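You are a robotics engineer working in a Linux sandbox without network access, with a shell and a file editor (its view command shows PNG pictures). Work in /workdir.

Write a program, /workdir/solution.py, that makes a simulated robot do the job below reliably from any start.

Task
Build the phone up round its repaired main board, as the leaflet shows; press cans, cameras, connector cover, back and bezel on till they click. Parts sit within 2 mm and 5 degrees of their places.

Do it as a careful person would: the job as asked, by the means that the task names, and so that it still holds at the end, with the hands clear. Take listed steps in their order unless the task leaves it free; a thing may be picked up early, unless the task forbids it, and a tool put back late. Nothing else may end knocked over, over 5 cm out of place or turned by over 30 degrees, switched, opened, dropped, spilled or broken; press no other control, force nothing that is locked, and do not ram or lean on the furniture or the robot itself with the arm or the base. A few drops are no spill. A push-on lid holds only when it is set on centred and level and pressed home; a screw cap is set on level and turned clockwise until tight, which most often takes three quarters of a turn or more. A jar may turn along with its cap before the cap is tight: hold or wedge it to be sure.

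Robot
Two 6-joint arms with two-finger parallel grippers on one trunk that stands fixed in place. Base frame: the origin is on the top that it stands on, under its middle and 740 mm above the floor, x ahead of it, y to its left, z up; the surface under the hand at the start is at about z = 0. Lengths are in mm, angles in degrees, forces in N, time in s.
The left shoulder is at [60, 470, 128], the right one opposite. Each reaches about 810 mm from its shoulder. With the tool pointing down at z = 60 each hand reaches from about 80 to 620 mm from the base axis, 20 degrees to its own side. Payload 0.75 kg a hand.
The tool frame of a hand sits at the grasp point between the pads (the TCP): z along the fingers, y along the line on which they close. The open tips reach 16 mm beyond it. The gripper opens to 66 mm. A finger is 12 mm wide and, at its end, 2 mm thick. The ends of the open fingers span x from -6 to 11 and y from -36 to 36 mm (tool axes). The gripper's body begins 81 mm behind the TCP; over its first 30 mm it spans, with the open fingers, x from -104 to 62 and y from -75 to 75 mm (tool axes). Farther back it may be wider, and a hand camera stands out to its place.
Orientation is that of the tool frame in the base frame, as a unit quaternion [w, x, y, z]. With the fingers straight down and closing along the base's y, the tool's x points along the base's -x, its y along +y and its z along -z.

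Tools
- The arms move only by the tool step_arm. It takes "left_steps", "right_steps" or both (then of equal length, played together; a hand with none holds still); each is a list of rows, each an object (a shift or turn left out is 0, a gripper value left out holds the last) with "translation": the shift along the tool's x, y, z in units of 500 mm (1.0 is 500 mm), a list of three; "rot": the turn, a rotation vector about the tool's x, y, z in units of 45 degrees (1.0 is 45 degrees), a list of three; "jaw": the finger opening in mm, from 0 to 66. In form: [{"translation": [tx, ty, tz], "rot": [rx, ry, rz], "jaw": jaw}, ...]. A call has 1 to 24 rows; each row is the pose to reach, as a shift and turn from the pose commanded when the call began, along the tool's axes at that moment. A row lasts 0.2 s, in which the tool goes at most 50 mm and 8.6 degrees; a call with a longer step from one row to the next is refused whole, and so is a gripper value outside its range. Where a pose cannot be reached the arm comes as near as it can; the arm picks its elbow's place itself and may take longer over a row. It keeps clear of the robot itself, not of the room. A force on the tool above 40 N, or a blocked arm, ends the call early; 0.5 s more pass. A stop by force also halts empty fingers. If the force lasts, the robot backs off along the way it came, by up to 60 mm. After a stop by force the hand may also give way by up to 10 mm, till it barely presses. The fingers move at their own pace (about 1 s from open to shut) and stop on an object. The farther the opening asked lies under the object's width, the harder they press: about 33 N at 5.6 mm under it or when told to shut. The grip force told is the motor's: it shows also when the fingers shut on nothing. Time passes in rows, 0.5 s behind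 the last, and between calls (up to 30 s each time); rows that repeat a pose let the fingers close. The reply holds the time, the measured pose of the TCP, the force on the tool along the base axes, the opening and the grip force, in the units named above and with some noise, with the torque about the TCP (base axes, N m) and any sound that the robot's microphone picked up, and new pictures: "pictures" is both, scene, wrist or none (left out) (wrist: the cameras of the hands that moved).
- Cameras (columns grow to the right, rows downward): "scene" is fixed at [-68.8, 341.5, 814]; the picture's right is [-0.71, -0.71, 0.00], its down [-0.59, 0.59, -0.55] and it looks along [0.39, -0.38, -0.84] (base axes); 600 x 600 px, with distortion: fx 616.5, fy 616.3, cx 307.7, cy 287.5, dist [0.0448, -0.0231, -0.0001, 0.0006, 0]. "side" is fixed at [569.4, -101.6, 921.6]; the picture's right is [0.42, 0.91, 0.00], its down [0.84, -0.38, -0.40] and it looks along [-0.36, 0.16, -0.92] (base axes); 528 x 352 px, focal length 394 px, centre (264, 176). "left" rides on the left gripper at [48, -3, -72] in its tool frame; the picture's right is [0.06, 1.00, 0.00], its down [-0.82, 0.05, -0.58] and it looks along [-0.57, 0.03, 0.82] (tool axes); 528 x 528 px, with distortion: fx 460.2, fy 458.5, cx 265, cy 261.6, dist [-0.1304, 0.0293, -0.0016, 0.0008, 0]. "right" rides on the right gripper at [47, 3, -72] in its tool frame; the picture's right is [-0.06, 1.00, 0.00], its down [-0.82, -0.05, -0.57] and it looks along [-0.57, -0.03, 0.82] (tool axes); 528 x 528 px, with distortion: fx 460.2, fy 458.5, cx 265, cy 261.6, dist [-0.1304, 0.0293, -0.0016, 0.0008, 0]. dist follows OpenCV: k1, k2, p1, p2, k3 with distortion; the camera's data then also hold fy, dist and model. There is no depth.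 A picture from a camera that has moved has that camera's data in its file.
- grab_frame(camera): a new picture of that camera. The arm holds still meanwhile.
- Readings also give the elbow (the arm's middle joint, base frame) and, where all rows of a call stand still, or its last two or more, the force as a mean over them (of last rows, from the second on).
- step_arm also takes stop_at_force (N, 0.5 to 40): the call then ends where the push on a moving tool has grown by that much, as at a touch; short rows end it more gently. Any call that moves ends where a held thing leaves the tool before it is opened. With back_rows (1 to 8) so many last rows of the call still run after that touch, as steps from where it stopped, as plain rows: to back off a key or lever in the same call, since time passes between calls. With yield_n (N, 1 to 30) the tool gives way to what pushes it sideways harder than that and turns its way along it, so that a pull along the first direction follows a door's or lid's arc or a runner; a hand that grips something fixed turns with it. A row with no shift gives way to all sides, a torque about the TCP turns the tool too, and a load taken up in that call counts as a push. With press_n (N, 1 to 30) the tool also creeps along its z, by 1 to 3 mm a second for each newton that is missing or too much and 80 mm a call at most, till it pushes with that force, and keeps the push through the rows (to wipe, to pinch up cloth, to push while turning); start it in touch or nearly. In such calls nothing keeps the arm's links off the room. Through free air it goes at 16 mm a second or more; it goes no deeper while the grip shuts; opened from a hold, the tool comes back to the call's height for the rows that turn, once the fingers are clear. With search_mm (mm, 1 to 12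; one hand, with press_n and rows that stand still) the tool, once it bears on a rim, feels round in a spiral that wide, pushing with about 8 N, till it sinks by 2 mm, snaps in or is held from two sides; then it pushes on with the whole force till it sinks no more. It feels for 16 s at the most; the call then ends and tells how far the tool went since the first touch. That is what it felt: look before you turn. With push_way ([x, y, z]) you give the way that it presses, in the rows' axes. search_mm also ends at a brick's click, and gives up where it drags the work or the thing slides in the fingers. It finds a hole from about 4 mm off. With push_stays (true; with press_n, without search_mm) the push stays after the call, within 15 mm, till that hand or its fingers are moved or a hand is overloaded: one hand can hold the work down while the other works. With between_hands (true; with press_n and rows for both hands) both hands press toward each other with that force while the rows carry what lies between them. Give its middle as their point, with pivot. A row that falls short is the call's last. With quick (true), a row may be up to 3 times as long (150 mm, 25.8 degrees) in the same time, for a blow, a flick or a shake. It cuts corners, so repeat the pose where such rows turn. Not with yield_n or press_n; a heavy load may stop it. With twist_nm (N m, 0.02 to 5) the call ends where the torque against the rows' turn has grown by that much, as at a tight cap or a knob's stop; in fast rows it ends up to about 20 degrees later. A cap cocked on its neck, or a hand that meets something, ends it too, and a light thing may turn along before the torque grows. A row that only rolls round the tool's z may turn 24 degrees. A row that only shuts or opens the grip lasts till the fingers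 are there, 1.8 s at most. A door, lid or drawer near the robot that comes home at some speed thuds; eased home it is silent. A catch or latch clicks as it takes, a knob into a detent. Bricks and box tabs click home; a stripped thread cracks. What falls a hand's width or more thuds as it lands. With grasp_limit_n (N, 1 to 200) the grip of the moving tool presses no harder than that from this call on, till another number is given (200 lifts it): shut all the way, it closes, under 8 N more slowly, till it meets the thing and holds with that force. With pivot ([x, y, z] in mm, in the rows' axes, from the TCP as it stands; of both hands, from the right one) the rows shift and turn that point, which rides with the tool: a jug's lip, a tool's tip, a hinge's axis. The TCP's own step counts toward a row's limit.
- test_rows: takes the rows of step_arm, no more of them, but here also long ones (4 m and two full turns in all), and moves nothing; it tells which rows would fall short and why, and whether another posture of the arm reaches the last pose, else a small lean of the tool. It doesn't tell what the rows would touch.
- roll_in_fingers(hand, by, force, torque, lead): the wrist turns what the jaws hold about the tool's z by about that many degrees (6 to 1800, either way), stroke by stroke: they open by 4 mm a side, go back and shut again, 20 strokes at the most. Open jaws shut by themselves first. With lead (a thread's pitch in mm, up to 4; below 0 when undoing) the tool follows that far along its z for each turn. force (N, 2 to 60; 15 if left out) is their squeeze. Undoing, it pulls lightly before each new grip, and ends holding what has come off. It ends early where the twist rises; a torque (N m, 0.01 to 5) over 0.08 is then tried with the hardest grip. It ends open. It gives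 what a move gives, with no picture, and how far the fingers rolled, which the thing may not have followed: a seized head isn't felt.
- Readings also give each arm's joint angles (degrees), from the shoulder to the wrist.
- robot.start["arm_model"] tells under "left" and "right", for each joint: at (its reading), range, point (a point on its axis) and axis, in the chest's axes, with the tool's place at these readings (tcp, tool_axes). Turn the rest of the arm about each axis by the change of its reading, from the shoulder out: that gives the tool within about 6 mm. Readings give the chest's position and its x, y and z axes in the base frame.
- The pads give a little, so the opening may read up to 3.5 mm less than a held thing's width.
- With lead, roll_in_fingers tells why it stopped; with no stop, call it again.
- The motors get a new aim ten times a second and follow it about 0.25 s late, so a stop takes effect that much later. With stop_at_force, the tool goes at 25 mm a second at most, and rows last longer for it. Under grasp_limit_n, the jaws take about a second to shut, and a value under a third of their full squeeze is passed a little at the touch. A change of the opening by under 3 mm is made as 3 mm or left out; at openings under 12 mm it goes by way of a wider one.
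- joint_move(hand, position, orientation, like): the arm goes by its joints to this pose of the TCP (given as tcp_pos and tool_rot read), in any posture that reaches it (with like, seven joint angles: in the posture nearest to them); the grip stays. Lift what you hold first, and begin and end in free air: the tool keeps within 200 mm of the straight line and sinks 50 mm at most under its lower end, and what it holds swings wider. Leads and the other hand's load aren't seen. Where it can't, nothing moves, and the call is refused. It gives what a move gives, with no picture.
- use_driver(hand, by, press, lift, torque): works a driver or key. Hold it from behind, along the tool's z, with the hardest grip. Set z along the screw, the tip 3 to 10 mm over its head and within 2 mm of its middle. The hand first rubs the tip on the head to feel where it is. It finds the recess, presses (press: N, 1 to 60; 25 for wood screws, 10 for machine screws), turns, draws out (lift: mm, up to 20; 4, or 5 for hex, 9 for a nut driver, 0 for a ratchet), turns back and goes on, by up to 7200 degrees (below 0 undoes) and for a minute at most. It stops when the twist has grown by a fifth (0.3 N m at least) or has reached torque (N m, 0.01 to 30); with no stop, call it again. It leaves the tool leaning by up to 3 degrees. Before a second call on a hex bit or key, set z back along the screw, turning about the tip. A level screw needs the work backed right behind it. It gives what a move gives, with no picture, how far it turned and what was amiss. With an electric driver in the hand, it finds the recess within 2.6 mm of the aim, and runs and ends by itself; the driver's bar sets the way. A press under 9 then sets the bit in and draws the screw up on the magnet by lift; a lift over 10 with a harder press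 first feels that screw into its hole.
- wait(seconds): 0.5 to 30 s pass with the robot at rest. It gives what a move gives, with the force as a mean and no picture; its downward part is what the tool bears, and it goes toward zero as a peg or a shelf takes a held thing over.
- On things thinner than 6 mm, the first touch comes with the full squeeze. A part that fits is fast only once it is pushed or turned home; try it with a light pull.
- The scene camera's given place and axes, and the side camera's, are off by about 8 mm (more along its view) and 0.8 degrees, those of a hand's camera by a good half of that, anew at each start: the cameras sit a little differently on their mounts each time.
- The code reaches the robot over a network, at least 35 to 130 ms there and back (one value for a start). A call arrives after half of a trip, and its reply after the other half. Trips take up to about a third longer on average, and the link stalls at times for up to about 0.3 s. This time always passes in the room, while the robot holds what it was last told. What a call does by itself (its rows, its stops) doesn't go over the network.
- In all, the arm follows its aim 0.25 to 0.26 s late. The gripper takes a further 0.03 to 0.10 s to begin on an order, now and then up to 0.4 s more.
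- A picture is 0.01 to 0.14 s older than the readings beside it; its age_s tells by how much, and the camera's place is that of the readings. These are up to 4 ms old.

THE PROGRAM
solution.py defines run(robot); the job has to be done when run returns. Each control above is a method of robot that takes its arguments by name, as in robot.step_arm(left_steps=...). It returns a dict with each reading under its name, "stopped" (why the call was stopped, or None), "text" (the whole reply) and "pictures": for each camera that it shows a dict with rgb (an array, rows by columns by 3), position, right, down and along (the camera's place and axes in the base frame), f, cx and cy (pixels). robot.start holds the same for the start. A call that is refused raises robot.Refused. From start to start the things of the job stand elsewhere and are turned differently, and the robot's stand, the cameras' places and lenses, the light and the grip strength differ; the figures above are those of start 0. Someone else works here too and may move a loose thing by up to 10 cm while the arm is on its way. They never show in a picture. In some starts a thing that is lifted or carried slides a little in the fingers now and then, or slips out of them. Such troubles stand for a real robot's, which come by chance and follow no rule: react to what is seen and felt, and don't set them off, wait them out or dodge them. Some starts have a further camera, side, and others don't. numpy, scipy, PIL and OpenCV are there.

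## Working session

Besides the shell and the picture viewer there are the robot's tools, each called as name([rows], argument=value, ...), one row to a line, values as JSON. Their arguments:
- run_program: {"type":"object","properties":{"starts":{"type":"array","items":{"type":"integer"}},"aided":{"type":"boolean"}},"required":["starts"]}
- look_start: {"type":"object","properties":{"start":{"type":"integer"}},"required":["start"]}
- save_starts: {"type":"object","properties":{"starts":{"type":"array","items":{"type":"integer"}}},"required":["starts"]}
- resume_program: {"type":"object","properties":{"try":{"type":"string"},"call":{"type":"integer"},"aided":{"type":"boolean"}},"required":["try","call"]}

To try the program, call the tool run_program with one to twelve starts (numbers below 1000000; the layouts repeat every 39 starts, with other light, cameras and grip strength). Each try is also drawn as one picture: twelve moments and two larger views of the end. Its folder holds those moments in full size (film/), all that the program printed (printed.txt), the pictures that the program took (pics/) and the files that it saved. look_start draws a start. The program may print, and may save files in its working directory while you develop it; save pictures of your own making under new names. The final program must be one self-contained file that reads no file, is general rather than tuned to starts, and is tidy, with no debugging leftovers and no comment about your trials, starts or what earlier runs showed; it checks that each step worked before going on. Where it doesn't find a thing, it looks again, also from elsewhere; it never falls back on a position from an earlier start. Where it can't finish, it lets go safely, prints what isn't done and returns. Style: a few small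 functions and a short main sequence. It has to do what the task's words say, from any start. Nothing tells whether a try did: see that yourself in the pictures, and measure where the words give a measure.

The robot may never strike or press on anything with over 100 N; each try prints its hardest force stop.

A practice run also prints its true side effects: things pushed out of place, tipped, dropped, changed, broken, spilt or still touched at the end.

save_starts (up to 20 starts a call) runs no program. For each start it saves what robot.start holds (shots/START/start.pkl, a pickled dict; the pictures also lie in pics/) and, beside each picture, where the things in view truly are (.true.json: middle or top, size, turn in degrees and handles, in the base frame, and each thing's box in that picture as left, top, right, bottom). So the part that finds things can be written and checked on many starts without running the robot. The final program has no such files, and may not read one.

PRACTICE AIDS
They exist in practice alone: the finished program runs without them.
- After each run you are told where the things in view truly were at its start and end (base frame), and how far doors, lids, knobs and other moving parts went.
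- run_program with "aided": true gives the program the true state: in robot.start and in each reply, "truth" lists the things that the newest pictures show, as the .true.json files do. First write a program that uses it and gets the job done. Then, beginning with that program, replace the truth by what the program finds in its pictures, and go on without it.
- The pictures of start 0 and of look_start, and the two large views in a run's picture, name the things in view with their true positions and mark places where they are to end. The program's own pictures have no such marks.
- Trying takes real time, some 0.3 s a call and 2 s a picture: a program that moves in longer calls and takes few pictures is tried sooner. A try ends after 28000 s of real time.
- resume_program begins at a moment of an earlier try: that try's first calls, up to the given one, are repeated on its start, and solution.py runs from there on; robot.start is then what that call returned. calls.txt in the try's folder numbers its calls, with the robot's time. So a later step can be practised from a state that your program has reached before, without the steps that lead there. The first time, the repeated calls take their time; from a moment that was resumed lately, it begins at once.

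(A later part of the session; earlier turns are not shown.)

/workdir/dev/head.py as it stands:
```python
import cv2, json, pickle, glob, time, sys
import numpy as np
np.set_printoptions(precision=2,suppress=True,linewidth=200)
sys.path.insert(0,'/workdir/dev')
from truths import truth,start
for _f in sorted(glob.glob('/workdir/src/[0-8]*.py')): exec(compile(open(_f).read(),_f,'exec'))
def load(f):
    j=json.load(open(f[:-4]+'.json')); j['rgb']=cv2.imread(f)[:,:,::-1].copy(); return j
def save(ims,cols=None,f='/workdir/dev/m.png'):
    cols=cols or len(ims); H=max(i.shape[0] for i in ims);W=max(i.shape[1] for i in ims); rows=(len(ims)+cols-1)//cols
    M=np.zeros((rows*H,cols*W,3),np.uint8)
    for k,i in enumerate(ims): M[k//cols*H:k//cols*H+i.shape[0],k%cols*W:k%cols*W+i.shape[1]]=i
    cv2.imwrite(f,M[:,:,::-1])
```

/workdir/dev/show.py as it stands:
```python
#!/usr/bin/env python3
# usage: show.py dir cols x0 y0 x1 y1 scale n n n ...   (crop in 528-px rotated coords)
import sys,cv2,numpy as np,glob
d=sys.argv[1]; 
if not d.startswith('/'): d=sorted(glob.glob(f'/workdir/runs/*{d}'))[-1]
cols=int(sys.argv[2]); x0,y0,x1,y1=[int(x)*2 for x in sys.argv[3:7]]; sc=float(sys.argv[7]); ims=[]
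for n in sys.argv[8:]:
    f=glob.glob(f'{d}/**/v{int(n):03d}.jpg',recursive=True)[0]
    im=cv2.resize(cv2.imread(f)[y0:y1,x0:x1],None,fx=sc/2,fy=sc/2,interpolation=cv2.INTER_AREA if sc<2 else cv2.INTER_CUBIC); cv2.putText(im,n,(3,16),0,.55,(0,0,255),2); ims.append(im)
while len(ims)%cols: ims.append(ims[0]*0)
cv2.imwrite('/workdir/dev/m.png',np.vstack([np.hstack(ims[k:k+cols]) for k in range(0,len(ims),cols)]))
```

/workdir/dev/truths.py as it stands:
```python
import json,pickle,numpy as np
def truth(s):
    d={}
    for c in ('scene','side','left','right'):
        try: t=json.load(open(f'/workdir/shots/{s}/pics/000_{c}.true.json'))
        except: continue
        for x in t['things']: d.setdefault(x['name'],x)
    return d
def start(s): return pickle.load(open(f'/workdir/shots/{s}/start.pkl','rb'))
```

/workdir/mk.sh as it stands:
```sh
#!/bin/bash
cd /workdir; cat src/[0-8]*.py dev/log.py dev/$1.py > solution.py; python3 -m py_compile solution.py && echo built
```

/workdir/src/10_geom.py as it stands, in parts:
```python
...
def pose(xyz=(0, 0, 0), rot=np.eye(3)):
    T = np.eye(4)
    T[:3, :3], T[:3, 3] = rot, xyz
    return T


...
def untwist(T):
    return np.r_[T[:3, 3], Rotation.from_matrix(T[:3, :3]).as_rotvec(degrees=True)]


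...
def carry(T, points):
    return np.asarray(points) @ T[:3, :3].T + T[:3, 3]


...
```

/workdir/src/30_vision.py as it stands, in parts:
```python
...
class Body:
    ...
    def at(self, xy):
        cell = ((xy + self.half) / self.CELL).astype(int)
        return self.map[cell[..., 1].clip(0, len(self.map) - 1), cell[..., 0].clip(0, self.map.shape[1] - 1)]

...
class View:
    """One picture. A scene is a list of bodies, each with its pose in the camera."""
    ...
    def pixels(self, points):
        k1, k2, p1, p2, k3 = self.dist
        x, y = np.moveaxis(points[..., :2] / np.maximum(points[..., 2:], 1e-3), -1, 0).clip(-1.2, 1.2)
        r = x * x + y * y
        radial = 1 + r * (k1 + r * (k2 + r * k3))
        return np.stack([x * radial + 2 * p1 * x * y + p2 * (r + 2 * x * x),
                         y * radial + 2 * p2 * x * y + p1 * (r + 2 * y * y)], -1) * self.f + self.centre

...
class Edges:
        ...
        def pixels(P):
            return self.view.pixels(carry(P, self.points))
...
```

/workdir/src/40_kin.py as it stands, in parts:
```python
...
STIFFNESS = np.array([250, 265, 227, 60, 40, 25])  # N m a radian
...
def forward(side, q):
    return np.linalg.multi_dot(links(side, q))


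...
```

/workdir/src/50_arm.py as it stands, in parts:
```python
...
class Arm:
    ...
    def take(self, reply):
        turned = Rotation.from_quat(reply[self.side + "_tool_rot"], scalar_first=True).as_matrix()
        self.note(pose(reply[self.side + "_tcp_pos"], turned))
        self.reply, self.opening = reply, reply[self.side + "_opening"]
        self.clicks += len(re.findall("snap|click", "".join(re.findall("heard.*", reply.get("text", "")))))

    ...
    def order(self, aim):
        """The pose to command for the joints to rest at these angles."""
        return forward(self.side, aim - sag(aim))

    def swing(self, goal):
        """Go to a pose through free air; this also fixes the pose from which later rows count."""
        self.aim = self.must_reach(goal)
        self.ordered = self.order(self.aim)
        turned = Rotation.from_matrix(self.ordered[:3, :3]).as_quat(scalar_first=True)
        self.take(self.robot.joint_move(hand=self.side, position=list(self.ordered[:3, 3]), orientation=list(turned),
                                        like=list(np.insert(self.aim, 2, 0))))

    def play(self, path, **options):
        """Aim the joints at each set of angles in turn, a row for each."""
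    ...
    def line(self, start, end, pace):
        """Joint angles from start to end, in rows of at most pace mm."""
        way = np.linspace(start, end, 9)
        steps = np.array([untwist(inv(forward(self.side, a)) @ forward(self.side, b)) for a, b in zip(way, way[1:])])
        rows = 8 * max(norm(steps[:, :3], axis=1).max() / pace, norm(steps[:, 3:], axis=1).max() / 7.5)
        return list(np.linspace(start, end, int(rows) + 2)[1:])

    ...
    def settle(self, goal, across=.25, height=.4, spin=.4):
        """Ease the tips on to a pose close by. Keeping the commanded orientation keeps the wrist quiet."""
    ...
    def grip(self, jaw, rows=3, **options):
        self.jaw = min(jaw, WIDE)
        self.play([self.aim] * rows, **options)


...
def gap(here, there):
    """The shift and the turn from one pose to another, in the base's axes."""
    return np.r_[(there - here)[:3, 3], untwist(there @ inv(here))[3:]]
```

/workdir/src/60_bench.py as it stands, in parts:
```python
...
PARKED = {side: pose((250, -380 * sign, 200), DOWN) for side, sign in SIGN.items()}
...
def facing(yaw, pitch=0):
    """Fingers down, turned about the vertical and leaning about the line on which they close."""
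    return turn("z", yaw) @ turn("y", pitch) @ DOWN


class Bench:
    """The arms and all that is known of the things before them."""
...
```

```bash
cd /workdir; python3 - <<'E'
exec(open('dev/head.py').read())
L=pickle.load(open('/workdir/runs/022_start1/log.pkl','rb'))
for e in L:
    if 294<e['t']<336: print(e['t'],e['tips'][:3,3].round(1),e['o'],e['gf'],e['F'],(e['aim']-e['q']))
E
sed -n '/kept bezel at/,$p' runs/022_start1/full.txt | grep -v '^  v' | cut -c1-200 | head -20; python3 dev/show.py 022_start1 3 100 130 430 460 1.2 7 9 11 13 15
```

```text
294.8 [354.3  25.4  34.2] 16.4 9.8 [7.6, 13.1, 2.9] [ 0.02  0.09  0.63 -0.07 -0.39 -0.05]
295.8 [354.3  25.4  34.2] 16.4 9.4 [7.8, 13.7, 3.4] [ 0.09  0.38  0.23 -0.07 -0.27  0.02]
296.8 [354.4  25.5  34.4] 16.4 9.6 [-4.2, -7.4, -0.9] [ 0.1   0.38  0.32 -0.08 -0.37  0.05]
297.5 [354.3  25.5  34.4] 16.4 9.7 [3.4, 5.6, -0.8] [ 0.04  0.19  0.38 -0.07 -0.24 -0.02]
299.5 [353.3  25.8  32.5] 18.7 10.0 [5.2, 9.4, 0.0] [ 0.01  0.28 -0.13 -0.22  0.22 -0.1 ]
300.5 [353.8  25.9  34.2] 18.5 0.0 [9.3, 15.4, 3.9] [ 0.06 -0.37 -3.74 -0.02  4.21 -0.17]
302.3 [353.9  26.   34. ] 65.9 0.1 [1.4, 2.2, -0.2] [ 0.    1.74  0.39 -0.    0.07  0.  ]
303.0 [353.9  26.   34. ] 65.9 0.1 [1.4, 2.5, 1.3] [ 0.    1.74  0.39 -0.    0.07  0.  ]
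305.0 [359.6  26.7  47.4] 38.2 0.1 [-6.0, -8.1, -7.7] [-0.06  0.7  -0.5  -0.09  0.3   0.21]
306.8 [361.5  27.9  45.1] 0.0 6.4 [15.4, 23.6, 1.9] [-0.05  0.95 -0.39  0.17  0.61 -0.09]
308.1 [360.9  27.6  45.2] 0.0 13.5 [4.8, 10.6, -1.9] [-0.02  1.   -0.48 -0.03  0.52 -0.16]
309.5 [360.9  27.3  47.5] 0.0 13.1 [-7.9, -12.3, -5.8] [-0.05  0.85  0.26  0.08 -0.26 -0.11]
311.1 [361.6  28.4  47.6] 0.0 12.5 [10.3, 17.5, 0.6] [-0.05  0.93  0.1   0.11  0.22 -0.14]
312.6 [361.   27.2  46.3] 0.0 13.4 [2.7, 4.5, -3.2] [-0.05  1.08 -0.4   0.12  0.32 -0.17]
314.0 [361.6  27.2  47.5] 0.0 14.2 [5.2, 10.2, -0.2] [-0.03  1.06 -0.15  0.22  0.15 -0.13]
315.0 [361.4  28.6  46.1] 0.0 13.7 [13.1, 21.8, 3.2] [ 0.07  0.88  0.88  0.13 -0.35 -0.02]
315.9 [360.3  26.8  41. ] 0.0 13.6 [13.7, 25.9, 1.4] [-0.22  0.65  0.54  0.22 -0.17 -0.39]
316.9 [360.7  25.8  38. ] 0.0 13.2 [16.0, 27.9, 2.3] [-0.11  0.6   0.31  0.03  0.03 -0.2 ]
317.9 [360.8  25.9  37.6] 0.0 13.8 [13.7, 22.7, 1.7] [ 0.18  0.8   0.03 -0.05  0.23  0.07]
318.8 [360.6  25.6  37.9] 0.0 13.5 [-1.2, -2.8, -4.9] [ 0.19  0.65 -0.12  0.01  0.42  0.07]
319.8 [360.5  25.8  38.3] 0.0 13.4 [1.5, 1.2, -2.2] [ 0.19  0.89  0.17  0.   -0.09  0.11]
320.7 [360.3  25.9  38.7] 0.0 13.3 [2.5, 5.9, -1.3] [ 0.12  0.75  0.46  0.01 -0.26  0.06]
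321.7 [360.4  26.1  38.9] 0.0 13.6 [3.7, 6.5, -0.5] [ 0.07  0.83  0.53 -0.05 -0.31  0.01]
322.6 [360.4  26.2  39. ] 0.0 13.5 [3.9, 6.3, 0.2] [ 0.02  0.87  0.6   0.05 -0.37 -0.04]
323.6 [360.5  26.4  39.2] 0.0 13.7 [2.5, 3.8, -0.8] [ 0.01  0.78  0.92  0.05 -0.61 -0.03]
324.6 [360.9  27.1  38.7] 0.0 13.4 [13.0, 21.7, 2.9] [ 0.01  0.77  0.9   0.04 -0.32 -0.06]
325.5 [360.1  25.6  38.2] 0.0 13.7 [15.3, 26.1, 0.1] [ 0.06  0.25  0.62 -0.04  0.17 -0.05]
326.5 [360.1  25.6  43. ] 0.0 13.9 [-12.1, -20.1, -4.4] [ 0.01  2.16 -0.89  0.04  0.86 -0.18]
328.1 [359.8  25.7  44.4] 0.0 13.8 [-3.9, -7.1, 2.8] [-0.01  2.75 -0.    0.05  0.38 -0.14]
329.6 [358.7  23.4  36.8] 0.0 13.7 [2.7, 5.8, 5.6] [ 0.    3.14 -0.18  0.13  0.56 -0.19]
331.0 [358.5  23.5  36. ] 0.0 13.5 [-12.6, -21.5, 5.0] [-0.04  3.13  0.94  0.26 -0.12 -0.29]
332.4 [358.4  23.4  35.8] 0.0 13.6 [7.1, 12.8, 16.9] [-0.02  3.82  0.82  0.27  0.23 -0.3 ]
333.8 [358.4  23.4  35.7] 0.0 13.9 [-3.2, -4.8, 16.0] [ 0.01  4.25  1.26  0.21  0.24 -0.25]
335.1 [358.1  23.   34.6] 0.0 13.3 [5.7, 10.4, 22.7] [-0.03  4.74  1.38  0.29  0.38 -0.3 ]
== kept bezel at t= 234.0
  settle True 12s [-1.82 -1.37 -9.98 -0.19  0.18  0.05] -> [-0.11  0.52 -0.27 -0.36  0.36  0.15]
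  settle True 4s [-0.23  0.49 -0.24 -0.37  0.35  0.16] -> [ 0.03  0.1  -0.02 -0.37  0.34  0.04]
bezel held 16.4 9.8 [ 0.   -0.25  0.66] tilt 4
  settle True 18s [ -0.1   -0.57 -12.69  -0.32   0.23   0.04] -> [-0.03 -0.19 -1.09 -0.33 -0.01  0.16]
  settle True 5s [-0.13 -0.13 -2.22 -0.33  0.01  0.17] -> [-0.12  0.21  0.17 -0.34  0.12  0.09]
  settle True 0s [ 0.02  0.13  0.2  -0.39  0.13  0.11] -> [ 0.02  0.13  0.2  -0.39  0.13  0.11]
bezel drop 1.2 miss [ 0.02  0.13  0.2  -0.39  0.13  0.11]   !! t=300.5 stopped in row 2 (right hand): the held thing left the tool; the commanded pose is now the []
share 0.89 sits [-0.15  0.98  0.5   0.29 -0.21  2.58]
== kept bezel placed at t= 303.0
  settle True 20s [ 0.81 -0.67 -9.91 -0.47  0.16 -0.28] -> [ 0.3   0.43 -0.77 -0.94  0.49  0.11]
   push 3 [-0.23 -0.51  7.03] [-12.1, -20.1, -4.4]
   push 6 [-0.57 -0.36  8.41] [-3.9, -7.1, 2.8]
   push 10 [-1.69 -2.65  0.83] [2.7, 5.8, 5.6]
   push 14 [-1.84 -2.55  0.06] [-12.6, -21.5, 5.0]
   push 18 [-1.93 -2.71 -0.22] [7.1, 12.8, 16.9]
   push 22 [-1.96 -2.71 -0.3 ] [-3.2, -4.8, 16.0]
  !! t=335.1  ['heard: snap']
   push 26 [-2.27 -3.04 -1.34] [5.7, 10.4, 22.7]
   pressed: share 0.86 [ 0.01  0.45  0.25  0.2  -0.2   2.68]
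```

View /workdir/dev/m.png

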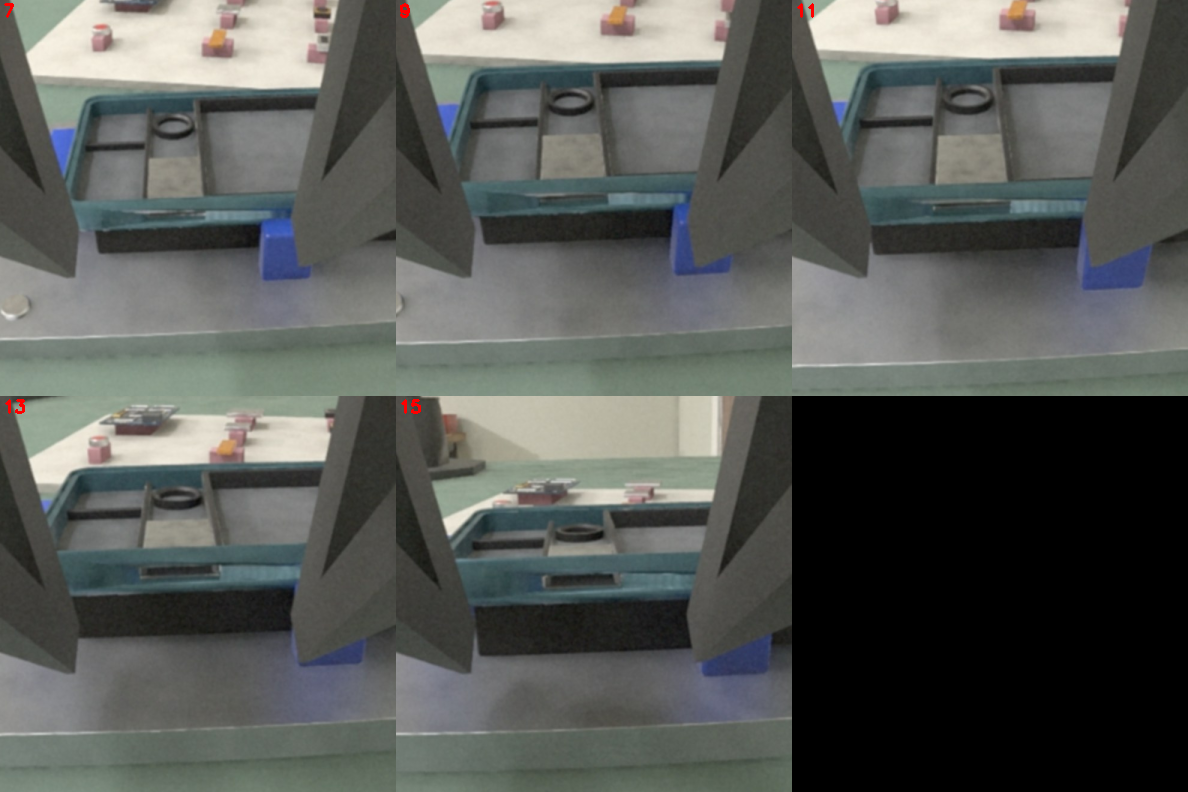

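```bash
cd /workdir; cat >> dev/head.py <<'E'
def looks(run):
    d=sorted(glob.glob(f'/workdir/runs/*{run}'))[-1]; L=pickle.load(open(d+'/looks.pkl','rb'))
    P=[f for f in sorted(glob.glob(d+'/pics/*.png'),key=lambda f:int(f.split('/')[-1].split('_')[0])) if not f.endswith(('scene.png','side.png')) and '/000_' not in f]
    for l in L: l['file']=P[l['pic']-1]
    return L
def viewof(l):
    v=View(load(l['file']))
    if 'clear' in l: v.clear=cv2.imdecode(l['clear'],0)
    return v
def rectify(l,name,origin,u,v,ur,vr,px,gamma=.6):
    """plane in thing's frame; returns image with ticks each mm"""
    V=View(load(l['file'])); U,W=np.meshgrid(np.arange(*ur,1/px),np.arange(*vr,1/px))
    P=np.array(origin)+U[...,None]*np.array(u)+W[...,None]*np.array(v)
    im=cv2.remap(load(l['file'])['rgb'],V.pixels(carry(l['scene'][name],P)).astype(np.float32),None,cv2.INTER_CUBIC)
    im=(255*(im/im.max())**gamma).astype(np.uint8)
    for a in range(int(np.ceil(ur[0])),int(ur[1])+1): x=int((a-ur[0])*px); cv2.line(im,(x,0),(x,9 if a%5==0 else 4),(255,0,0),1)
    for a in range(int(np.ceil(vr[0])),int(vr[1])+1): y=int((a-vr[0])*px); cv2.line(im,(0,y),(9 if a%5==0 else 4,y),(255,0,0),1)
    return im
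E
python3 - <<'E'
exec(open('dev/head.py').read())
for r in ['021_start1','021_start3','022_start1','022_start7']:
    L=pickle.load(open(f'/workdir/runs/{r}/log.pkl','rb'))
    for a,b in zip(L,L[1:]):
        if a['gf']>5 and a['o']>5 and b['o']>a['o']+.7: print(r,'%.1f'%(b['t']-a['t']),a['o'],b['o'],b['gf'],(b['tips']-a['tips'])[:3,3])
ims=[]
for r in '022_start1','022_start7':
    S=[l for l in looks(r) if l['name']=='slot']
    for l in S[3:]:
        for x in 31.75,27.6: ims.append(rectify(l,'frame',(x,0,0),(0,1,0),(0,0,-1),(-55,-30),(-33,-21),20))
save(ims,2)
E
```

```text
021_start1 1.8 37.6 39.8 0.3 [ 0.23  1.25 -2.54]
021_start1 1.7 13.7 15.3 0.0 [1.26 2.38 1.03]
021_start1 1.3 11.9 14.9 0.0 [ 1.66 -0.15  0.15]
021_start1 1.6 9.2 11.2 0.1 [-0.32  0.33  0.2 ]
021_start1 1.7 19.6 22.7 0.0 [0.11 0.74 0.81]
021_start1 1.3 8.6 11.7 0.0 [-0.15 -0.47 -0.1 ]
021_start1 1.8 12.6 65.9 0.2 [-0.48  0.44  0.09]
021_start1 1.7 18.0 20.7 0.0 [-0.03 -0.12  0.09]
021_start1 1.7 18.0 19.4 0.0 [ 1.9   0.71 -0.07]
021_start3 2.2 37.7 40.7 0.0 [0.38 0.37 0.54]
021_start3 1.7 11.9 14.8 0.1 [ 0.39 -0.3  -0.74]
021_start3 2.2 9.3 15.8 0.2 [0.26 0.23 0.04]
021_start3 2.6 19.6 21.6 0.0 [0.39 0.21 0.17]
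021_start3 1.7 8.6 11.6 0.0 [-0.79  0.46  0.59]
021_start3 1.3 18.1 21.0 0.0 [0.4  0.09 0.12]
021_start3 1.8 18.0 19.8 0.0 [ 0.12 -0.12  0.15]
022_start1 1.7 51.5 53.5 0.1 [0.12 0.15 0.23]
022_start1 1.9 51.1 53.8 0.0 [-0.12  0.08 -0.01]
022_start1 2.0 59.8 61.9 0.1 [-0.08  0.17  0.07]
022_start1 2.0 16.4 18.7 10.0 [-0.93  0.26 -1.87]
022_start7 1.4 51.5 65.9 0.0 [-0.22 -0.32  0.51]
022_start7 1.4 51.2 54.1 0.0 [ 0.51 -0.25  0.08]
022_start7 1.5 59.8 63.0 0.4 [-0.    0.33 -0.15]
022_start7 1.4 16.3 19.5 0.0 [0.14 0.14 0.2 ]
```

View /workdir/dev/m.png

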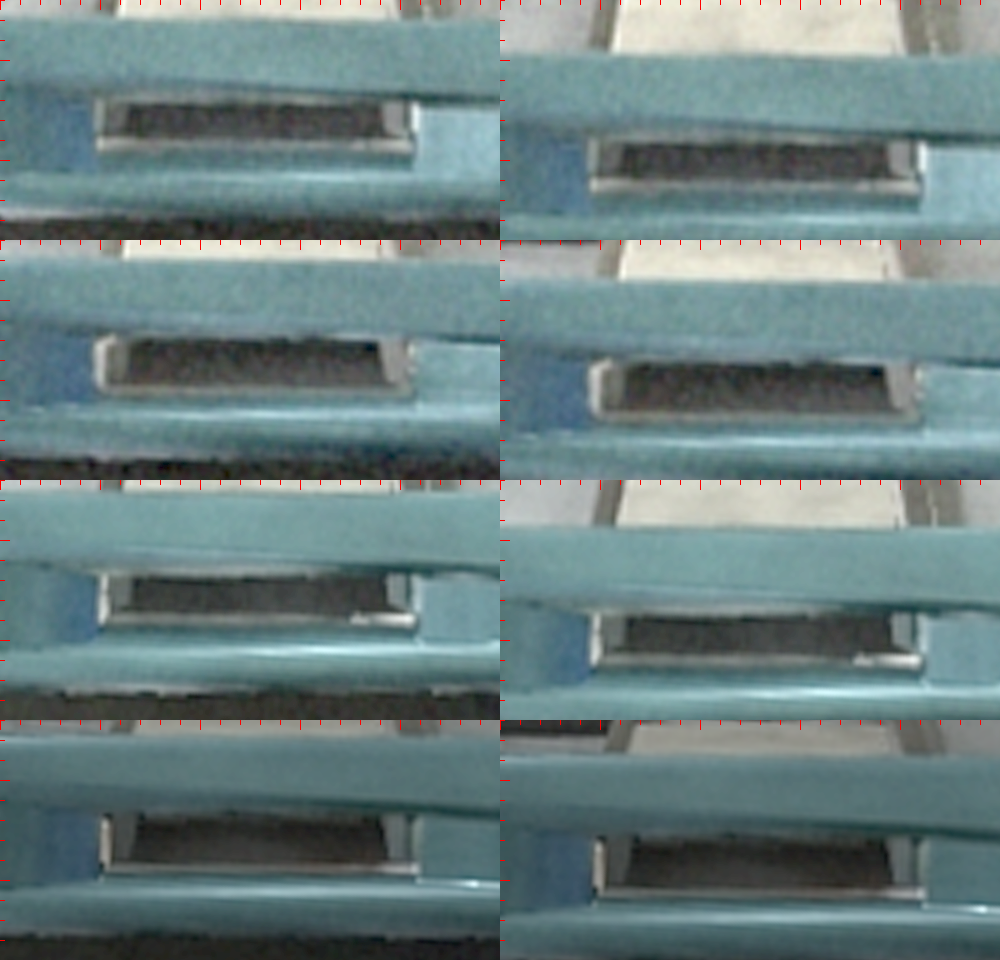

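```bash
cd /workdir; python3 - <<'E'
exec(open('dev/head.py').read())
for r in ['021_start1','021_start3','022_start1','022_start7']:
    L=pickle.load(open(f'/workdir/runs/{r}/log.pkl','rb'))
    cat={}
    for z,a,b in zip(L,L[1:],L[2:]):
        if a['side']!=b['side'] or z['side']!=a['side']: continue
        same=np.abs(a['aim']-b['aim']).max()<1e-6; dt=b['t']-a['t']
        d=norm((forward(b['side'],b['q'])-forward(a['side'],a['q']))[:3,3])
        jaw=abs(b['o']-a['o'])>.7
        if np.abs(a['aim']-b['aim']).max()<.5 and (jaw or dt<.85):
            cat.setdefault(('same' if same else 'diff','jaw' if jaw else 'pic'),[]).append(d)
            if jaw and d>1.2: print(r,b['t'],same,a['o'],b['o'],'dq',b['q']-a['q'],'daim',b['aim']-a['aim'],'before',a['aim']-a['q'])
    for k,v in cat.items(): print(r,k,len(v),np.percentile(v,[50,75,90,100]))
E
```

```text
021_start1 60.9 True 37.6 39.8 dq [ 0.06 -0.01  0.52  0.03 -0.4   0.03] daim [0. 0. 0. 0. 0. 0.] before [ 0.02 -0.02  0.4  -0.1  -0.18  0.01]
021_start1 139.8 True 0.0 65.7 dq [-0.05 -0.08 -0.22  0.09  0.17 -0.04] daim [0. 0. 0. 0. 0. 0.] before [-0.04  1.11  0.19  0.1   0.2  -0.11]
021_start1 199.7 False 13.7 15.3 dq [-0.18  0.01 -0.22 -0.14  0.6  -0.06] daim [ 0.07 -0.19  0.   -0.    0.19  0.07] before [-0.33  0.13  0.29 -0.25 -0.01  0.09]
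021_start1 203.6 True 15.3 65.9 dq [ 0.   -0.1  -0.41  0.03  0.15 -0.06] daim [0. 0. 0. 0. 0. 0.] before [-0.04  0.34 -0.88 -0.01  0.44 -0.12]
021_start1 273.0 True 11.9 14.9 dq [ 0.01 -0.04  0.04 -0.29 -0.3   0.06] daim [0. 0. 0. 0. 0. 0.] before [ 0.07  0.19  0.18 -0.15 -0.13  0.24]
021_start1 642.4 True 18.0 19.4 dq [-0.36 -0.02  0.04  0.23 -0.1  -0.04] daim [0. 0. 0. 0. 0. 0.] before [-0.02  0.5   0.02  0.09 -0.08  0.12]
021_start1 ('same', 'jaw') 30 [0.55 0.82 2.06 3.3 ]
021_start1 ('same', 'pic') 74 [0.14 0.2  0.3  1.47]
021_start1 ('diff', 'pic') 28 [0.14 0.17 0.23 0.37]
021_start1 ('diff', 'jaw') 9 [0.47 0.92 1.4  2.74]
021_start3 277.9 True 21.6 66.0 dq [ 0.02 -0.07  0.5  -0.01 -0.43 -0.01] daim [0. 0. 0. 0. 0. 0.] before [ 0.   -0.15 -0.11 -0.06 -0.16 -0.01]
021_start3 284.2 True 12.2 0.7 dq [ 0.03  0.02 -0.57 -0.1   0.52  0.05] daim [ 0.  0.  0. -0.  0.  0.] before [ 0.03  0.42 -0.21 -0.16  0.14  0.08]
021_start3 301.9 True 0.7 65.6 dq [ 0.    0.03  0.25 -0.   -0.27  0.06] daim [0. 0. 0. 0. 0. 0.] before [ 0.02  0.81 -0.28 -0.24  0.27 -0.05]
021_start3 344.4 True 11.6 65.9 dq [ 0.01 -0.16  0.45 -0.26 -0.3   0.04] daim [0. 0. 0. 0. 0. 0.] before [ 0.01 -0.09 -0.09 -0.09 -0.03  0.01]
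021_start3 437.6 True 14.0 65.8 dq [ 0.04 -0.17  0.08 -0.11  0.05  0.03] daim [0. 0. 0. 0. 0. 0.] before [-0.17  1.38 -1.2  -0.36  0.31  1.01]
021_start3 492.7 True 21.1 65.6 dq [ 0.03  0.07  0.26  0.   -0.34  0.03] daim [0. 0. 0. 0. 0. 0.] before [-0.01 -0.31  0.06  0.   -0.01 -0.1 ]
021_start3 ('same', 'jaw') 27 [0.55 1.08 1.73 2.92]
021_start3 ('same', 'pic') 60 [0.14 0.26 0.54 1.39]
021_start3 ('diff', 'pic') 20 [0.1  0.15 0.25 0.85]
021_start3 ('diff', 'jaw') 7 [0.46 0.73 0.82 0.89]
022_start1 16.0 True 30.1 66.1 dq [ 0.25  0.3  -0.45 -0.38  0.03  0.23] daim [0. 0. 0. 0. 0. 0.] before [ 0.29  1.53 -0.81 -0.25  0.21  0.41]
022_start1 201.9 True 61.9 66.1 dq [ 0.01  0.02 -0.27 -0.05  0.35  0.  ] daim [0. 0. 0. 0. 0. 0.] before [-0.03  0.   -0.45  0.03  0.34 -0.04]
022_start1 299.5 True 16.4 18.7 dq [ 0.03 -0.09  0.51  0.15 -0.47  0.08] daim [0. 0. 0. 0. 0. 0.] before [ 0.04  0.19  0.38 -0.07 -0.24 -0.02]
022_start1 344.2 True 0.0 66.1 dq [-0.03  0.03 -0.3   0.06  0.16 -0.06] daim [0. 0. 0. 0. 0. 0.] before [-0.02  0.14 -0.34 -0.02  0.34  0.08]
022_start1 ('same', 'pic') 38 [0.14 0.24 0.37 1.47]
022_start1 ('same', 'jaw') 11 [0.77 1.24 1.91 2.11]
022_start1 ('diff', 'pic') 12 [0.1  0.1  0.14 0.17]
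022_start1 ('diff', 'jaw') 4 [0.21 0.4  0.68 0.86]
022_start7 192.2 False 18.2 0.0 dq [ 0.01  0.01  0.5  -0.08 -0.42  0.06] daim [-0.04 -0.18  0.46  0.   -0.28 -0.04] before [-0.    0.06  0.22 -0.02 -0.04 -0.13]
022_start7 258.2 True 19.5 65.9 dq [-0.01 -0.09 -0.39  0.07  0.39 -0.04] daim [0. 0. 0. 0. 0. 0.] before [-0.05 -0.26  0.07  0.12  0.    0.01]
022_start7 ('same', 'pic') 36 [0.14 0.16 0.34 1.39]
022_start7 ('same', 'jaw') 14 [0.52 0.71 0.92 2.92]
022_start7 ('diff', 'pic') 11 [0.1  0.16 0.22 0.37]
022_start7 ('diff', 'jaw') 3 [0.32 1.56 2.3  2.8 ]
```

```bash
cd /workdir; cat > dev/e16.py <<'E'
@quiet
def run(robot):
    b=Bench(robot); world=b.world; A=b.arms['right']
    for a in b.arms.values(): a.swing(PARKED[a.side])
    rng=np.random.default_rng(int(robot.start['right_tcp_pos'][0]*10))
    A.jaw=20; A.swing(pose((330,-30,110),facing(90,0)))
    res={}
    def raw(shifts,jaw):
        A.jaw=jaw; v=untwist(inv(A.ordered)@A.order(A.aim)); A.ordered=A.order(A.aim)
        rows=[{"translation":list((v[:3]+(s,0,0))/500),"rot":list(v[3:]/45),"jaw":float(jaw)} for s in shifts]
        A.take(robot.step_arm(right_steps=rows))
    for k in range(7):
        for m in 'still','tiny','small','nojaw','one':
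            g=pose(np.array((330,-30,110))+rng.normal(size=3)*1.2,facing(90,0)); A.settle(g,.4,.5,2); A.play([A.aim])
            q,t,T,o=A.q,A.reply['clock'],world.at(A.tips),A.opening; jaw=26 if A.jaw==20 else 20
            if m=='still': raw([0,0,0],jaw)
            if m=='one': raw([0],jaw)
            if m=='tiny': raw([.02,0,.02,0],jaw)
            if m=='small': raw([.25,0,.25,0],jaw)
            if m=='nojaw': raw([0]*6,A.jaw)
            d=gap(T,world.at(A.tips))[:3]; res.setdefault(m,[]).append(norm(d))
            print('  v',m,'%.1f'%(A.reply['clock']-t),o,A.opening,A.q-q,d)
    for m,v in res.items(): print(m,np.array(v))
E
./mk.sh e16
```

```text
built
```

run_program(starts=[1,7])

```text
start 1: the program ran to its end; ended at 301 s after 280 calls; force stops 0; side effects: none; picture: runs/023_start1/film.png
truly, at the start (base frame, mm): repaired main board middle [245.0, 223.0, 16.0], turned -103.0 degrees; phone earpiece middle [344.0, 116.0, 15.0], turned -103.0 degrees; coin motor middle [227.0, 145.0, 15.0], turned -103.0 degrees; loudspeaker box middle [416.0, 190.0, 16.0], turned -103.0 degrees; small charging board middle [401.0, 121.0, 15.0], turned -103.0 degrees; flat phone battery middle [242.0, -165.0, 15.0], turned -102.0 degrees; charging coil plate middle [320.0, -182.0, 13.0], turned -102.0 degrees; sim card carrier middle [406.0, -188.0, 15.0], turned -102.0 degrees; large shield can middle [310.0, 218.0, 14.0], turned -103.0 degrees; small shield can middle [300.0, 174.0, 14.0], turned -103.0 degrees; connector cover middle [290.0, 128.0, 14.0], turned -103.0 degrees; large camera middle [364.0, 206.0, 15.0], turned -103.0 degrees; small camera middle [354.0, 163.0, 15.0], turned -103.0 degrees; teal phone back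 middle [271.0, -269.0, 14.0], turned -102.0 degrees; camera bezel middle [396.0, -259.0, 14.0], turned -102.0 degrees; open phone frame middle [308.0, 0.0, 27.0], turned -90.0 degrees
truly, at the end (base frame, mm): repaired main board middle [245.0, 223.0, 16.0], turned -103.0 degrees; phone earpiece middle [344.0, 116.0, 15.0], turned -103.0 degrees; coin motor middle [227.0, 145.0, 15.0], turned -103.0 degrees; loudspeaker box middle [416.0, 190.0, 16.0], turned -103.0 degrees; small charging board middle [401.0, 121.0, 15.0], turned -103.0 degrees; flat phone battery middle [242.0, -165.0, 15.0], turned -102.0 degrees; charging coil plate middle [320.0, -182.0, 13.0], turned -102.0 degrees; sim card carrier middle [406.0, -188.0, 15.0], turned -102.0 degrees; large shield can middle [310.0, 218.0, 14.0], turned -103.0 degrees; small shield can middle [300.0, 174.0, 14.0], turned -103.0 degrees; connector cover middle [290.0, 128.0, 14.0], turned -103.0 degrees; large camera middle [364.0, 206.0, 15.0], turned -103.0 degrees; small camera middle [354.0, 163.0, 15.0], turned -103.0 degrees; teal phone back middle [271.0, -269.0, 14.0], turned -102.0 degrees; camera bezel middle [396.0, -259.0, 14.0], turned -102.0 degrees; open phone frame middle [308.0, 0.0, 27.0], turned -90.0 degrees
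still [0.28 0.2  0.34 0.92 1.08 0.1  0.14]
tiny [1.76 0.71 0.67 0.23 0.66 0.33 0.1 ]
small [0.32 0.1  0.   0.4  0.85 0.17 1.99]
nojaw [0.41 0.14 0.22 0.42 0.14 0.22 0.14]
one [0.4  0.88 0.1  0.73 0.33 0.25 0.24]

start 7: the program ran to its end; ended at 266 s after 238 calls; force stops 0; side effects: none; picture: runs/023_start7/film.png
truly, at the start (base frame, mm): repaired main board middle [219.0, 160.0, 16.0], turned -95.0 degrees; phone earpiece middle [331.0, 68.0, 15.0], turned -95.0 degrees; loudspeaker box middle [393.0, 151.0, 16.0], turned -95.0 degrees; small charging board middle [388.0, 81.0, 15.0], turned -95.0 degrees; flat phone battery middle [216.0, -193.0, 15.0], turned -102.0 degrees; charging coil plate middle [295.0, -209.0, 13.0], turned -102.0 degrees; sim card carrier middle [380.0, -215.0, 15.0], turned -102.0 degrees; large shield can middle [284.0, 165.0, 14.0], turned -95.0 degrees; small shield can middle [281.0, 120.0, 14.0], turned -95.0 degrees; connector cover middle [277.0, 72.0, 14.0], turned -95.0 degrees; large camera middle [339.0, 160.0, 15.0], turned -95.0 degrees; small camera middle [335.0, 115.0, 15.0], turned -95.0 degrees; teal phone back middle [246.0, -296.0, 14.0], turned -102.0 degrees; camera bezel middle [370.0, -287.0, 14.0], turned -102.0 degrees; open phone frame middle [358.0, -50.0, 27.0], turned -90.0 degrees; small parts board middle [300.0, 118.0, 7.0], turned -95.0 degrees
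truly, at the end (base frame, mm): repaired main board middle [219.0, 160.0, 16.0], turned -95.0 degrees; phone earpiece middle [331.0, 68.0, 15.0], turned -95.0 degrees; coin motor middle [212.0, 80.0, 15.0], turned -95.0 degrees; loudspeaker box middle [393.0, 151.0, 16.0], turned -95.0 degrees; small charging board middle [388.0, 81.0, 15.0], turned -95.0 degrees; flat phone battery middle [216.0, -193.0, 15.0], turned -102.0 degrees; charging coil plate middle [295.0, -209.0, 13.0], turned -102.0 degrees; sim card carrier middle [380.0, -215.0, 15.0], turned -102.0 degrees; large shield can middle [284.0, 165.0, 14.0], turned -95.0 degrees; small shield can middle [281.0, 120.0, 14.0], turned -95.0 degrees; connector cover middle [277.0, 72.0, 14.0], turned -95.0 degrees; large camera middle [339.0, 160.0, 15.0], turned -95.0 degrees; small camera middle [335.0, 115.0, 15.0], turned -95.0 degrees; teal phone back middle [246.0, -296.0, 14.0], turned -102.0 degrees; camera bezel middle [370.0, -287.0, 14.0], turned -102.0 degrees; open phone frame middle [358.0, -50.0, 27.0], turned -90.0 degrees
still [1.09 0.1  0.23 0.14 0.15 0.57 0.57]
tiny [0.7  0.1  0.8  0.2  0.22 0.4  0.98]
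small [0.14 0.72 0.32 0.16 0.81 0.1  0.1 ]
nojaw [0.17 0.24 0.14 0.15 0.61 0.17 0.16]
one [0.1  0.1  0.17 1.53 0.45 1.2  0.1 ]
```

```bash
cd /workdir; for s in 1 7; do grep '^  v ' runs/023_start$s/full.txt | sort -k2,2 -s | grep -v nojaw | cut -c4-120 | awk '{print}' | head -28; done | awk 'NR<=42'
```

```text
 one 1.0 25.6 19.6 [-0.01  0.04 -0.12  0.03  0.2   0.07] [-0.13 -0.22  0.3 ]
 one 0.9 25.6 19.6 [-0.02 -0.02  0.03  0.06 -0.26 -0.02] [ 0.42  0.77 -0.01]
 one 1.0 25.6 19.6 [ 0.   -0.   -0.02 -0.    0.02  0.  ] [0.  0.  0.1]
 one 0.8 25.6 19.6 [-0.02 -0.07  0.09  0.03  0.1  -0.02] [-0.32 -0.62  0.2 ]
 one 1.0 25.6 19.6 [-0.01  0.04 -0.11  0.03  0.18 -0.01] [-0.12 -0.22  0.2 ]
 one 1.0 25.6 19.6 [ 0.03 -0.02  0.05 -0.11 -0.01  0.04] [ 0.02 -0.22 -0.1 ]
 one 0.9 25.6 19.6 [ 0.   -0.03  0.09 -0.   -0.06  0.  ] [-0.1 -0.1 -0.2]
 small 1.3 19.6 25.6 [-0.01 -0.08  0.14  0.   -0.06 -0.01] [-0.1 -0.3 -0. ]
 small 1.4 19.6 25.6 [ 0.   -0.   -0.02 -0.    0.02  0.  ] [0.  0.  0.1]
 small 1.4 19.6 25.6 [0. 0. 0. 0. 0. 0.] [0. 0. 0.]
 small 1.5 19.6 25.6 [ 0.   -0.01 -0.07 -0.    0.07  0.  ] [0.  0.  0.4]
 small 1.5 19.6 25.6 [ 0.02  0.05 -0.16 -0.06  0.36  0.02] [-0.32 -0.67  0.41]
 small 1.6 19.6 25.6 [-0.02 -0.01 -0.   -0.    0.01 -0.02] [ 0.1 -0.1  0.1]
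 small 1.5 19.6 25.6 [-0.03 -0.14  0.57 -0.11 -0.4  -0.11] [ 0.23 -1.02 -1.7 ]
 still 1.4 19.6 25.6 [-0.01 -0.05  0.04  0.    0.   -0.01] [ 0.  -0.2  0.2]
 still 1.4 19.6 25.6 [ 0.   -0.   -0.03  0.    0.04 -0.  ] [0.  0.  0.2]
 still 1.1 19.6 25.6 [ 0.04  0.06 -0.15 -0.11  0.12  0.04] [0.12 0.08 0.3 ]
 still 1.4 19.6 25.6 [-0.03  0.   -0.08  0.05  0.3  -0.04] [-0.35 -0.75  0.41]
 still 1.4 19.6 25.6 [-0.04 -0.13  0.13  0.03  0.11 -0.05] [-0.22 -0.92  0.5 ]
 still 1.2 19.6 25.6 [ 0.01  0.02 -0.04 -0.    0.02  0.01] [-0.   0.1 -0. ]
 still 1.4 19.6 25.6 [-0.01 -0.02  0.02  0.    0.   -0.01] [ 0.  -0.1  0.1]
 tiny 1.6 25.6 19.6 [ 0.02 -0.08  0.46 -0.05 -0.61  0.02] [ 0.25  0.35 -1.71]
 tiny 1.4 25.6 19.6 [ 0.02 -0.1   0.31 -0.03 -0.32  0.02] [-0.08  0.02 -0.7 ]
 tiny 1.6 25.6 19.6 [-0.02 -0.12  0.31  0.06 -0.44 -0.03] [ 0.22  0.37 -0.51]
 tiny 1.3 25.6 19.6 [ 0.06 -0.06  0.06 -0.14 -0.09  0.07] [0.05 0.1  0.2 ]
 tiny 1.4 25.6 19.6 [-0.02  0.1  -0.26  0.06  0.39 -0.02] [-0.25 -0.35  0.51]
 tiny 1.6 25.6 19.6 [-0.    0.03 -0.12  0.    0.08 -0.  ] [0.1 0.1 0.3]
 tiny 1.6 25.6 19.6 [ 0.01 -0.01  0.02 -0.   -0.01  0.01] [-0.1  0.   0. ]
 one 1.0 25.6 19.5 [-0.01  0.1  -0.15  0.03  0.16 -0.01] [-0.02 -0.02 -0.1 ]
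 one 1.0 25.6 19.5 [ 0.    0.    0.02  0.   -0.02 -0.  ] [-0.  -0.  -0.1]
 one 1.0 25.6 19.5 [ 0.   -0.03  0.08 -0.   -0.04  0.  ] [-0.1 -0.1 -0.1]
 one 1.0 25.6 19.5 [ 0.03 -0.06 -0.19 -0.    0.25  0.03] [-0.3  0.   1.5]
 one 1.0 25.6 19.5 [ 0.03  0.03 -0.09 -0.08  0.2   0.04] [-0.2  -0.35  0.21]
 one 1.0 25.6 19.5 [ 0.02 -0.04  0.26 -0.05 -0.44  0.02] [ 0.35  0.55 -1.01]
 one 1.0 25.6 19.5 [ 0.   -0.   -0.02 -0.    0.02  0.  ] [0.  0.  0.1]
 small 1.6 19.5 25.6 [-0.01 -0.02  0.02  0.    0.   -0.01] [ 0.  -0.1  0.1]
 small 1.6 19.5 25.6 [ 0.02  0.13 -0.36 -0.08  0.37 -0.05] [ 0.1  -0.05  0.71]
 small 1.6 19.5 25.6 [ 0.   -0.09  0.1  -0.03 -0.12  0.  ] [0.12 0.02 0.3 ]
 small 1.4 19.5 25.6 [ 0.04  0.    0.01 -0.11  0.01  0.04] [ 0.02 -0.12 -0.1 ]
 small 1.5 19.5 25.6 [ 0.03 -0.03 -0.04 -0.08  0.21  0.04] [-0.3  -0.55  0.51]
 small 1.6 19.5 25.6 [ 0.   -0.   -0.02 -0.    0.02  0.  ] [0.  0.  0.1]
 small 1.4 19.5 25.6 [ 0.   -0.   -0.02 -0.    0.02  0.  ] [0.  0.  0.1]
```

```bash
cd /workdir; python3 - <<'E'
exec(open('dev/head.py').read())
def jac(side,q):
    T=forward(side,q); return np.stack([gap(T,forward(side,q+e/100))*100 for e in np.eye(6)],1)
for r in ['023_start1','023_start7']:
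    L=pickle.load(open(f'/workdir/runs/{r}/log.pkl','rb'))
    for a,b in zip(L,L[1:]):
        if a['side']==b['side'] and abs(b['o']-a['o'])>3 and np.abs(a['aim']-b['aim']).max()<1e-6 and np.abs(b['q']-a['q']).max()>.2:
            J=jac(a['side'],a['q']); dF=np.array(b['F'])-a['F']; dt=-dF@np.degrees(J[:3])/1000
            print('aim-q',a['aim']-a['q'],'dq',b['q']-a['q'],'F',a['F'],b['F'],'daim',(np.degrees(dt/STIFFNESS)+b['q']-a['q'])[:3])
E
```

```text
aim-q [ 0.13  0.29 -0.01 -0.09 -0.14  0.3 ] dq [ 0.02 -0.08  0.46 -0.05 -0.61  0.02] F [2.9, 4.1, 0.0] [8.3, 14.7, 4.0] daim [-0.08  0.37  1.41]
aim-q [ 0.08  0.09  0.1  -0.06  0.06 -0.08] dq [ 0.02 -0.1   0.31 -0.03 -0.32  0.02] F [1.5, 1.8, -1.1] [10.0, 14.7, 5.5] daim [0.09 0.64 1.65]
aim-q [-0.06  0.03  0.34  0.25 -0.32 -0.23] dq [-0.02 -0.02  0.03  0.06 -0.26 -0.02] F [-1.6, -1.7, -1.8] [6.7, 9.8, 3.7] daim [0.12 0.6  1.2 ]
aim-q [ 0.01 -0.13  0.35  0.03 -0.1  -0.15] dq [-0.02 -0.12  0.31  0.06 -0.44 -0.03] F [3.3, 4.3, -1.3] [10.3, 15.3, 4.7] daim [0.   0.54 1.47]
aim-q [-0.01  0.07 -0.11  0.17  0.24  0.15] dq [-0.03  0.   -0.08  0.05  0.3  -0.04] F [2.7, 4.4, -0.5] [-4.5, -6.9, -4.8] daim [-0.06 -0.48 -1.13]
aim-q [-0.07  0.06 -0.22  0.19  0.46 -0.08] dq [-0.02  0.1  -0.26  0.06  0.39 -0.02] F [3.3, 7.6, 0.7] [-2.7, -2.9, -2.7] daim [ 0.02 -0.29 -1.19]
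aim-q [ 0.01  0.31 -0.48  0.11  0.62  0.01] dq [ 0.02  0.05 -0.16 -0.06  0.36  0.02] F [-1.0, -0.2, -2.3] [-4.1, -6.0, -5.2] daim [ 0.06 -0.28 -0.73]
aim-q [-0.02  0.35  0.31 -0.06  0.06  0.06] dq [-0.03 -0.14  0.57 -0.11 -0.4  -0.11] F [-2.3, -4.0, -0.7] [3.5, 6.8, 4.1] daim [-0.11  0.4   1.6 ]
aim-q [ 0.02  0.22  0.14 -0.06 -0.11  0.1 ] dq [ 0.02  0.05 -0.   -0.05 -0.27  0.02] F [-3.5, -5.9, -3.4] [-1.8, -1.3, -2.7] daim [-0.09  0.13  0.31]
aim-q [0.03 0.45 0.13 0.05 0.12 0.11] dq [ 0.   -0.08  0.26 -0.   -0.17  0.  ] F [2.0, 3.2, 0.8] [5.2, 8.2, 2.7] daim [0.02 0.13 0.73]
aim-q [-0.03  0.36 -0.22  0.08  0.19 -0.12] dq [ 0.02  0.13 -0.36 -0.08  0.37 -0.05] F [-1.0, -1.6, -2.0] [-6.8, -11.9, -5.2] daim [ 0.07 -0.23 -1.24]
aim-q [-0.22  0.07 -0.33  0.25  0.32 -0.39] dq [-0.06 -0.06  0.04  0.33 -0.07 -0.07] F [1.3, 1.9, -1.1] [-1.7, -2.1, -3.1] daim [-0.12 -0.28 -0.38]
aim-q [ 0.02  0.16 -0.1  -0.06  0.18  0.02] dq [ 0.03 -0.06 -0.19 -0.    0.25  0.03] F [-1.2, -1.3, -1.5] [-7.7, -13.4, -6.2] daim [ 0.12 -0.58 -1.28]
aim-q [-0.02 -0.42 -0.04 -0.03  0.35  0.14] dq [ 0.03 -0.03 -0.04 -0.08  0.21  0.04] F [6.6, 10.7, -0.1] [-4.0, -5.9, -5.9] daim [-0.01 -0.67 -1.53]
aim-q [-0.04  0.25  0.06 -0.03  0.05  0.05] dq [ 0.03  0.06 -0.2  -0.09  0.28  0.03] F [-2.8, -4.6, -2.5] [-8.0, -11.5, -6.5] daim [-0.07 -0.39 -0.97]
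aim-q [-0.05 -0.03  0.64  0.14 -0.52  0.1 ] dq [ 0.02 -0.04  0.26 -0.05 -0.44  0.02] F [4.9, 8.8, 3.8] [7.4, 12.9, 4.5] daim [0.02 0.04 0.57]
aim-q [-0.1   0.64  0.4   0.16 -0.36 -0.03] dq [-0.01 -0.02  0.14  0.06 -0.36 -0.01] F [-5.3, -7.1, -0.8] [5.3, 8.7, 3.9] daim [0.09 0.51 1.52]
```

```bash
cd /workdir; cat > dev/e17.py <<'E'
@quiet
def run(robot):
    b=Bench(robot); world=b.world; A=b.arms['right']
    for a in b.arms.values(): a.swing(PARKED[a.side])
    rng=np.random.default_rng(int(robot.start['right_tcp_pos'][0]*10))
    A.jaw=20; A.swing(pose((330,-30,110),facing(90,0)))
    res={}
    for k in range(6):
        for m,jaws in ('big',(26,20,26,20)),('tiny',(20.2,20,26,20)):
            g=pose(np.array((330,-30,110))+rng.normal(size=3)*1.2,facing(90,0)); A.settle(g,.4,.5,2); A.play([A.aim])
            out=[]
            for jaw in jaws:
                q,T=A.q,world.at(A.tips); A.grip(jaw,2)
                out.append('%s F%5.1f |'%((A.q-q)[[1,2,4]],A.reply['right_force'][1])); res.setdefault(m,[]).append(norm(gap(T,world.at(A.tips))[:3]))
            print('  v',m,*out,(A.aim-A.q)[[1,2,4]])
    for m,v in res.items(): print(m,np.array(v).reshape(-1,4).T)
E
./mk.sh e17
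```

```text
built
```

run_program(starts=[1])

```text
start 1: the program ran to its end; ended at 142 s after 132 calls; force stops 0; side effects: none; picture: runs/024_start1/film.png
truly, at the start (base frame, mm): repaired main board middle [245.0, 223.0, 16.0], turned -103.0 degrees; phone earpiece middle [344.0, 116.0, 15.0], turned -103.0 degrees; coin motor middle [227.0, 145.0, 15.0], turned -103.0 degrees; loudspeaker box middle [416.0, 190.0, 16.0], turned -103.0 degrees; small charging board middle [401.0, 121.0, 15.0], turned -103.0 degrees; flat phone battery middle [242.0, -165.0, 15.0], turned -102.0 degrees; charging coil plate middle [320.0, -182.0, 13.0], turned -102.0 degrees; sim card carrier middle [406.0, -188.0, 15.0], turned -102.0 degrees; large shield can middle [310.0, 218.0, 14.0], turned -103.0 degrees; small shield can middle [300.0, 174.0, 14.0], turned -103.0 degrees; connector cover middle [290.0, 128.0, 14.0], turned -103.0 degrees; large camera middle [364.0, 206.0, 15.0], turned -103.0 degrees; small camera middle [354.0, 163.0, 15.0], turned -103.0 degrees; teal phone back middle [271.0, -269.0, 14.0], turned -102.0 degrees; camera bezel middle [396.0, -259.0, 14.0], turned -102.0 degrees; open phone frame middle [308.0, 0.0, 27.0], turned -90.0 degrees
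truly, at the end (base frame, mm): repaired main board middle [245.0, 223.0, 16.0], turned -103.0 degrees; phone earpiece middle [344.0, 116.0, 15.0], turned -103.0 degrees; coin motor middle [227.0, 145.0, 15.0], turned -103.0 degrees; loudspeaker box middle [416.0, 190.0, 16.0], turned -103.0 degrees; small charging board middle [401.0, 121.0, 15.0], turned -103.0 degrees; flat phone battery middle [242.0, -165.0, 15.0], turned -102.0 degrees; charging coil plate middle [320.0, -182.0, 13.0], turned -102.0 degrees; sim card carrier middle [406.0, -188.0, 15.0], turned -102.0 degrees; large shield can middle [310.0, 218.0, 14.0], turned -103.0 degrees; small shield can middle [300.0, 174.0, 14.0], turned -103.0 degrees; connector cover middle [290.0, 128.0, 14.0], turned -103.0 degrees; large camera middle [364.0, 206.0, 15.0], turned -103.0 degrees; small camera middle [354.0, 163.0, 15.0], turned -103.0 degrees; teal phone back middle [271.0, -269.0, 14.0], turned -102.0 degrees; camera bezel middle [396.0, -259.0, 14.0], turned -102.0 degrees; open phone frame middle [308.0, 0.0, 27.0], turned -90.0 degrees
big [[0.24 0.24 0.22 0.11 0.86 0.24]
 [0.26 0.   0.17 0.14 0.1  0.14]
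 [0.62 0.1  0.1  0.73 0.22 0.22]
 [0.61 0.   0.1  0.33 0.2  0.33]]
tiny [[0.1  0.22 0.36 0.1  0.1  0.14]
 [0.21 0.23 0.   0.1  0.11 0.1 ]
 [0.56 0.36 0.1  0.61 0.2  0.27]
 [0.71 0.22 0.14 0.21 0.14 0.57]]
```

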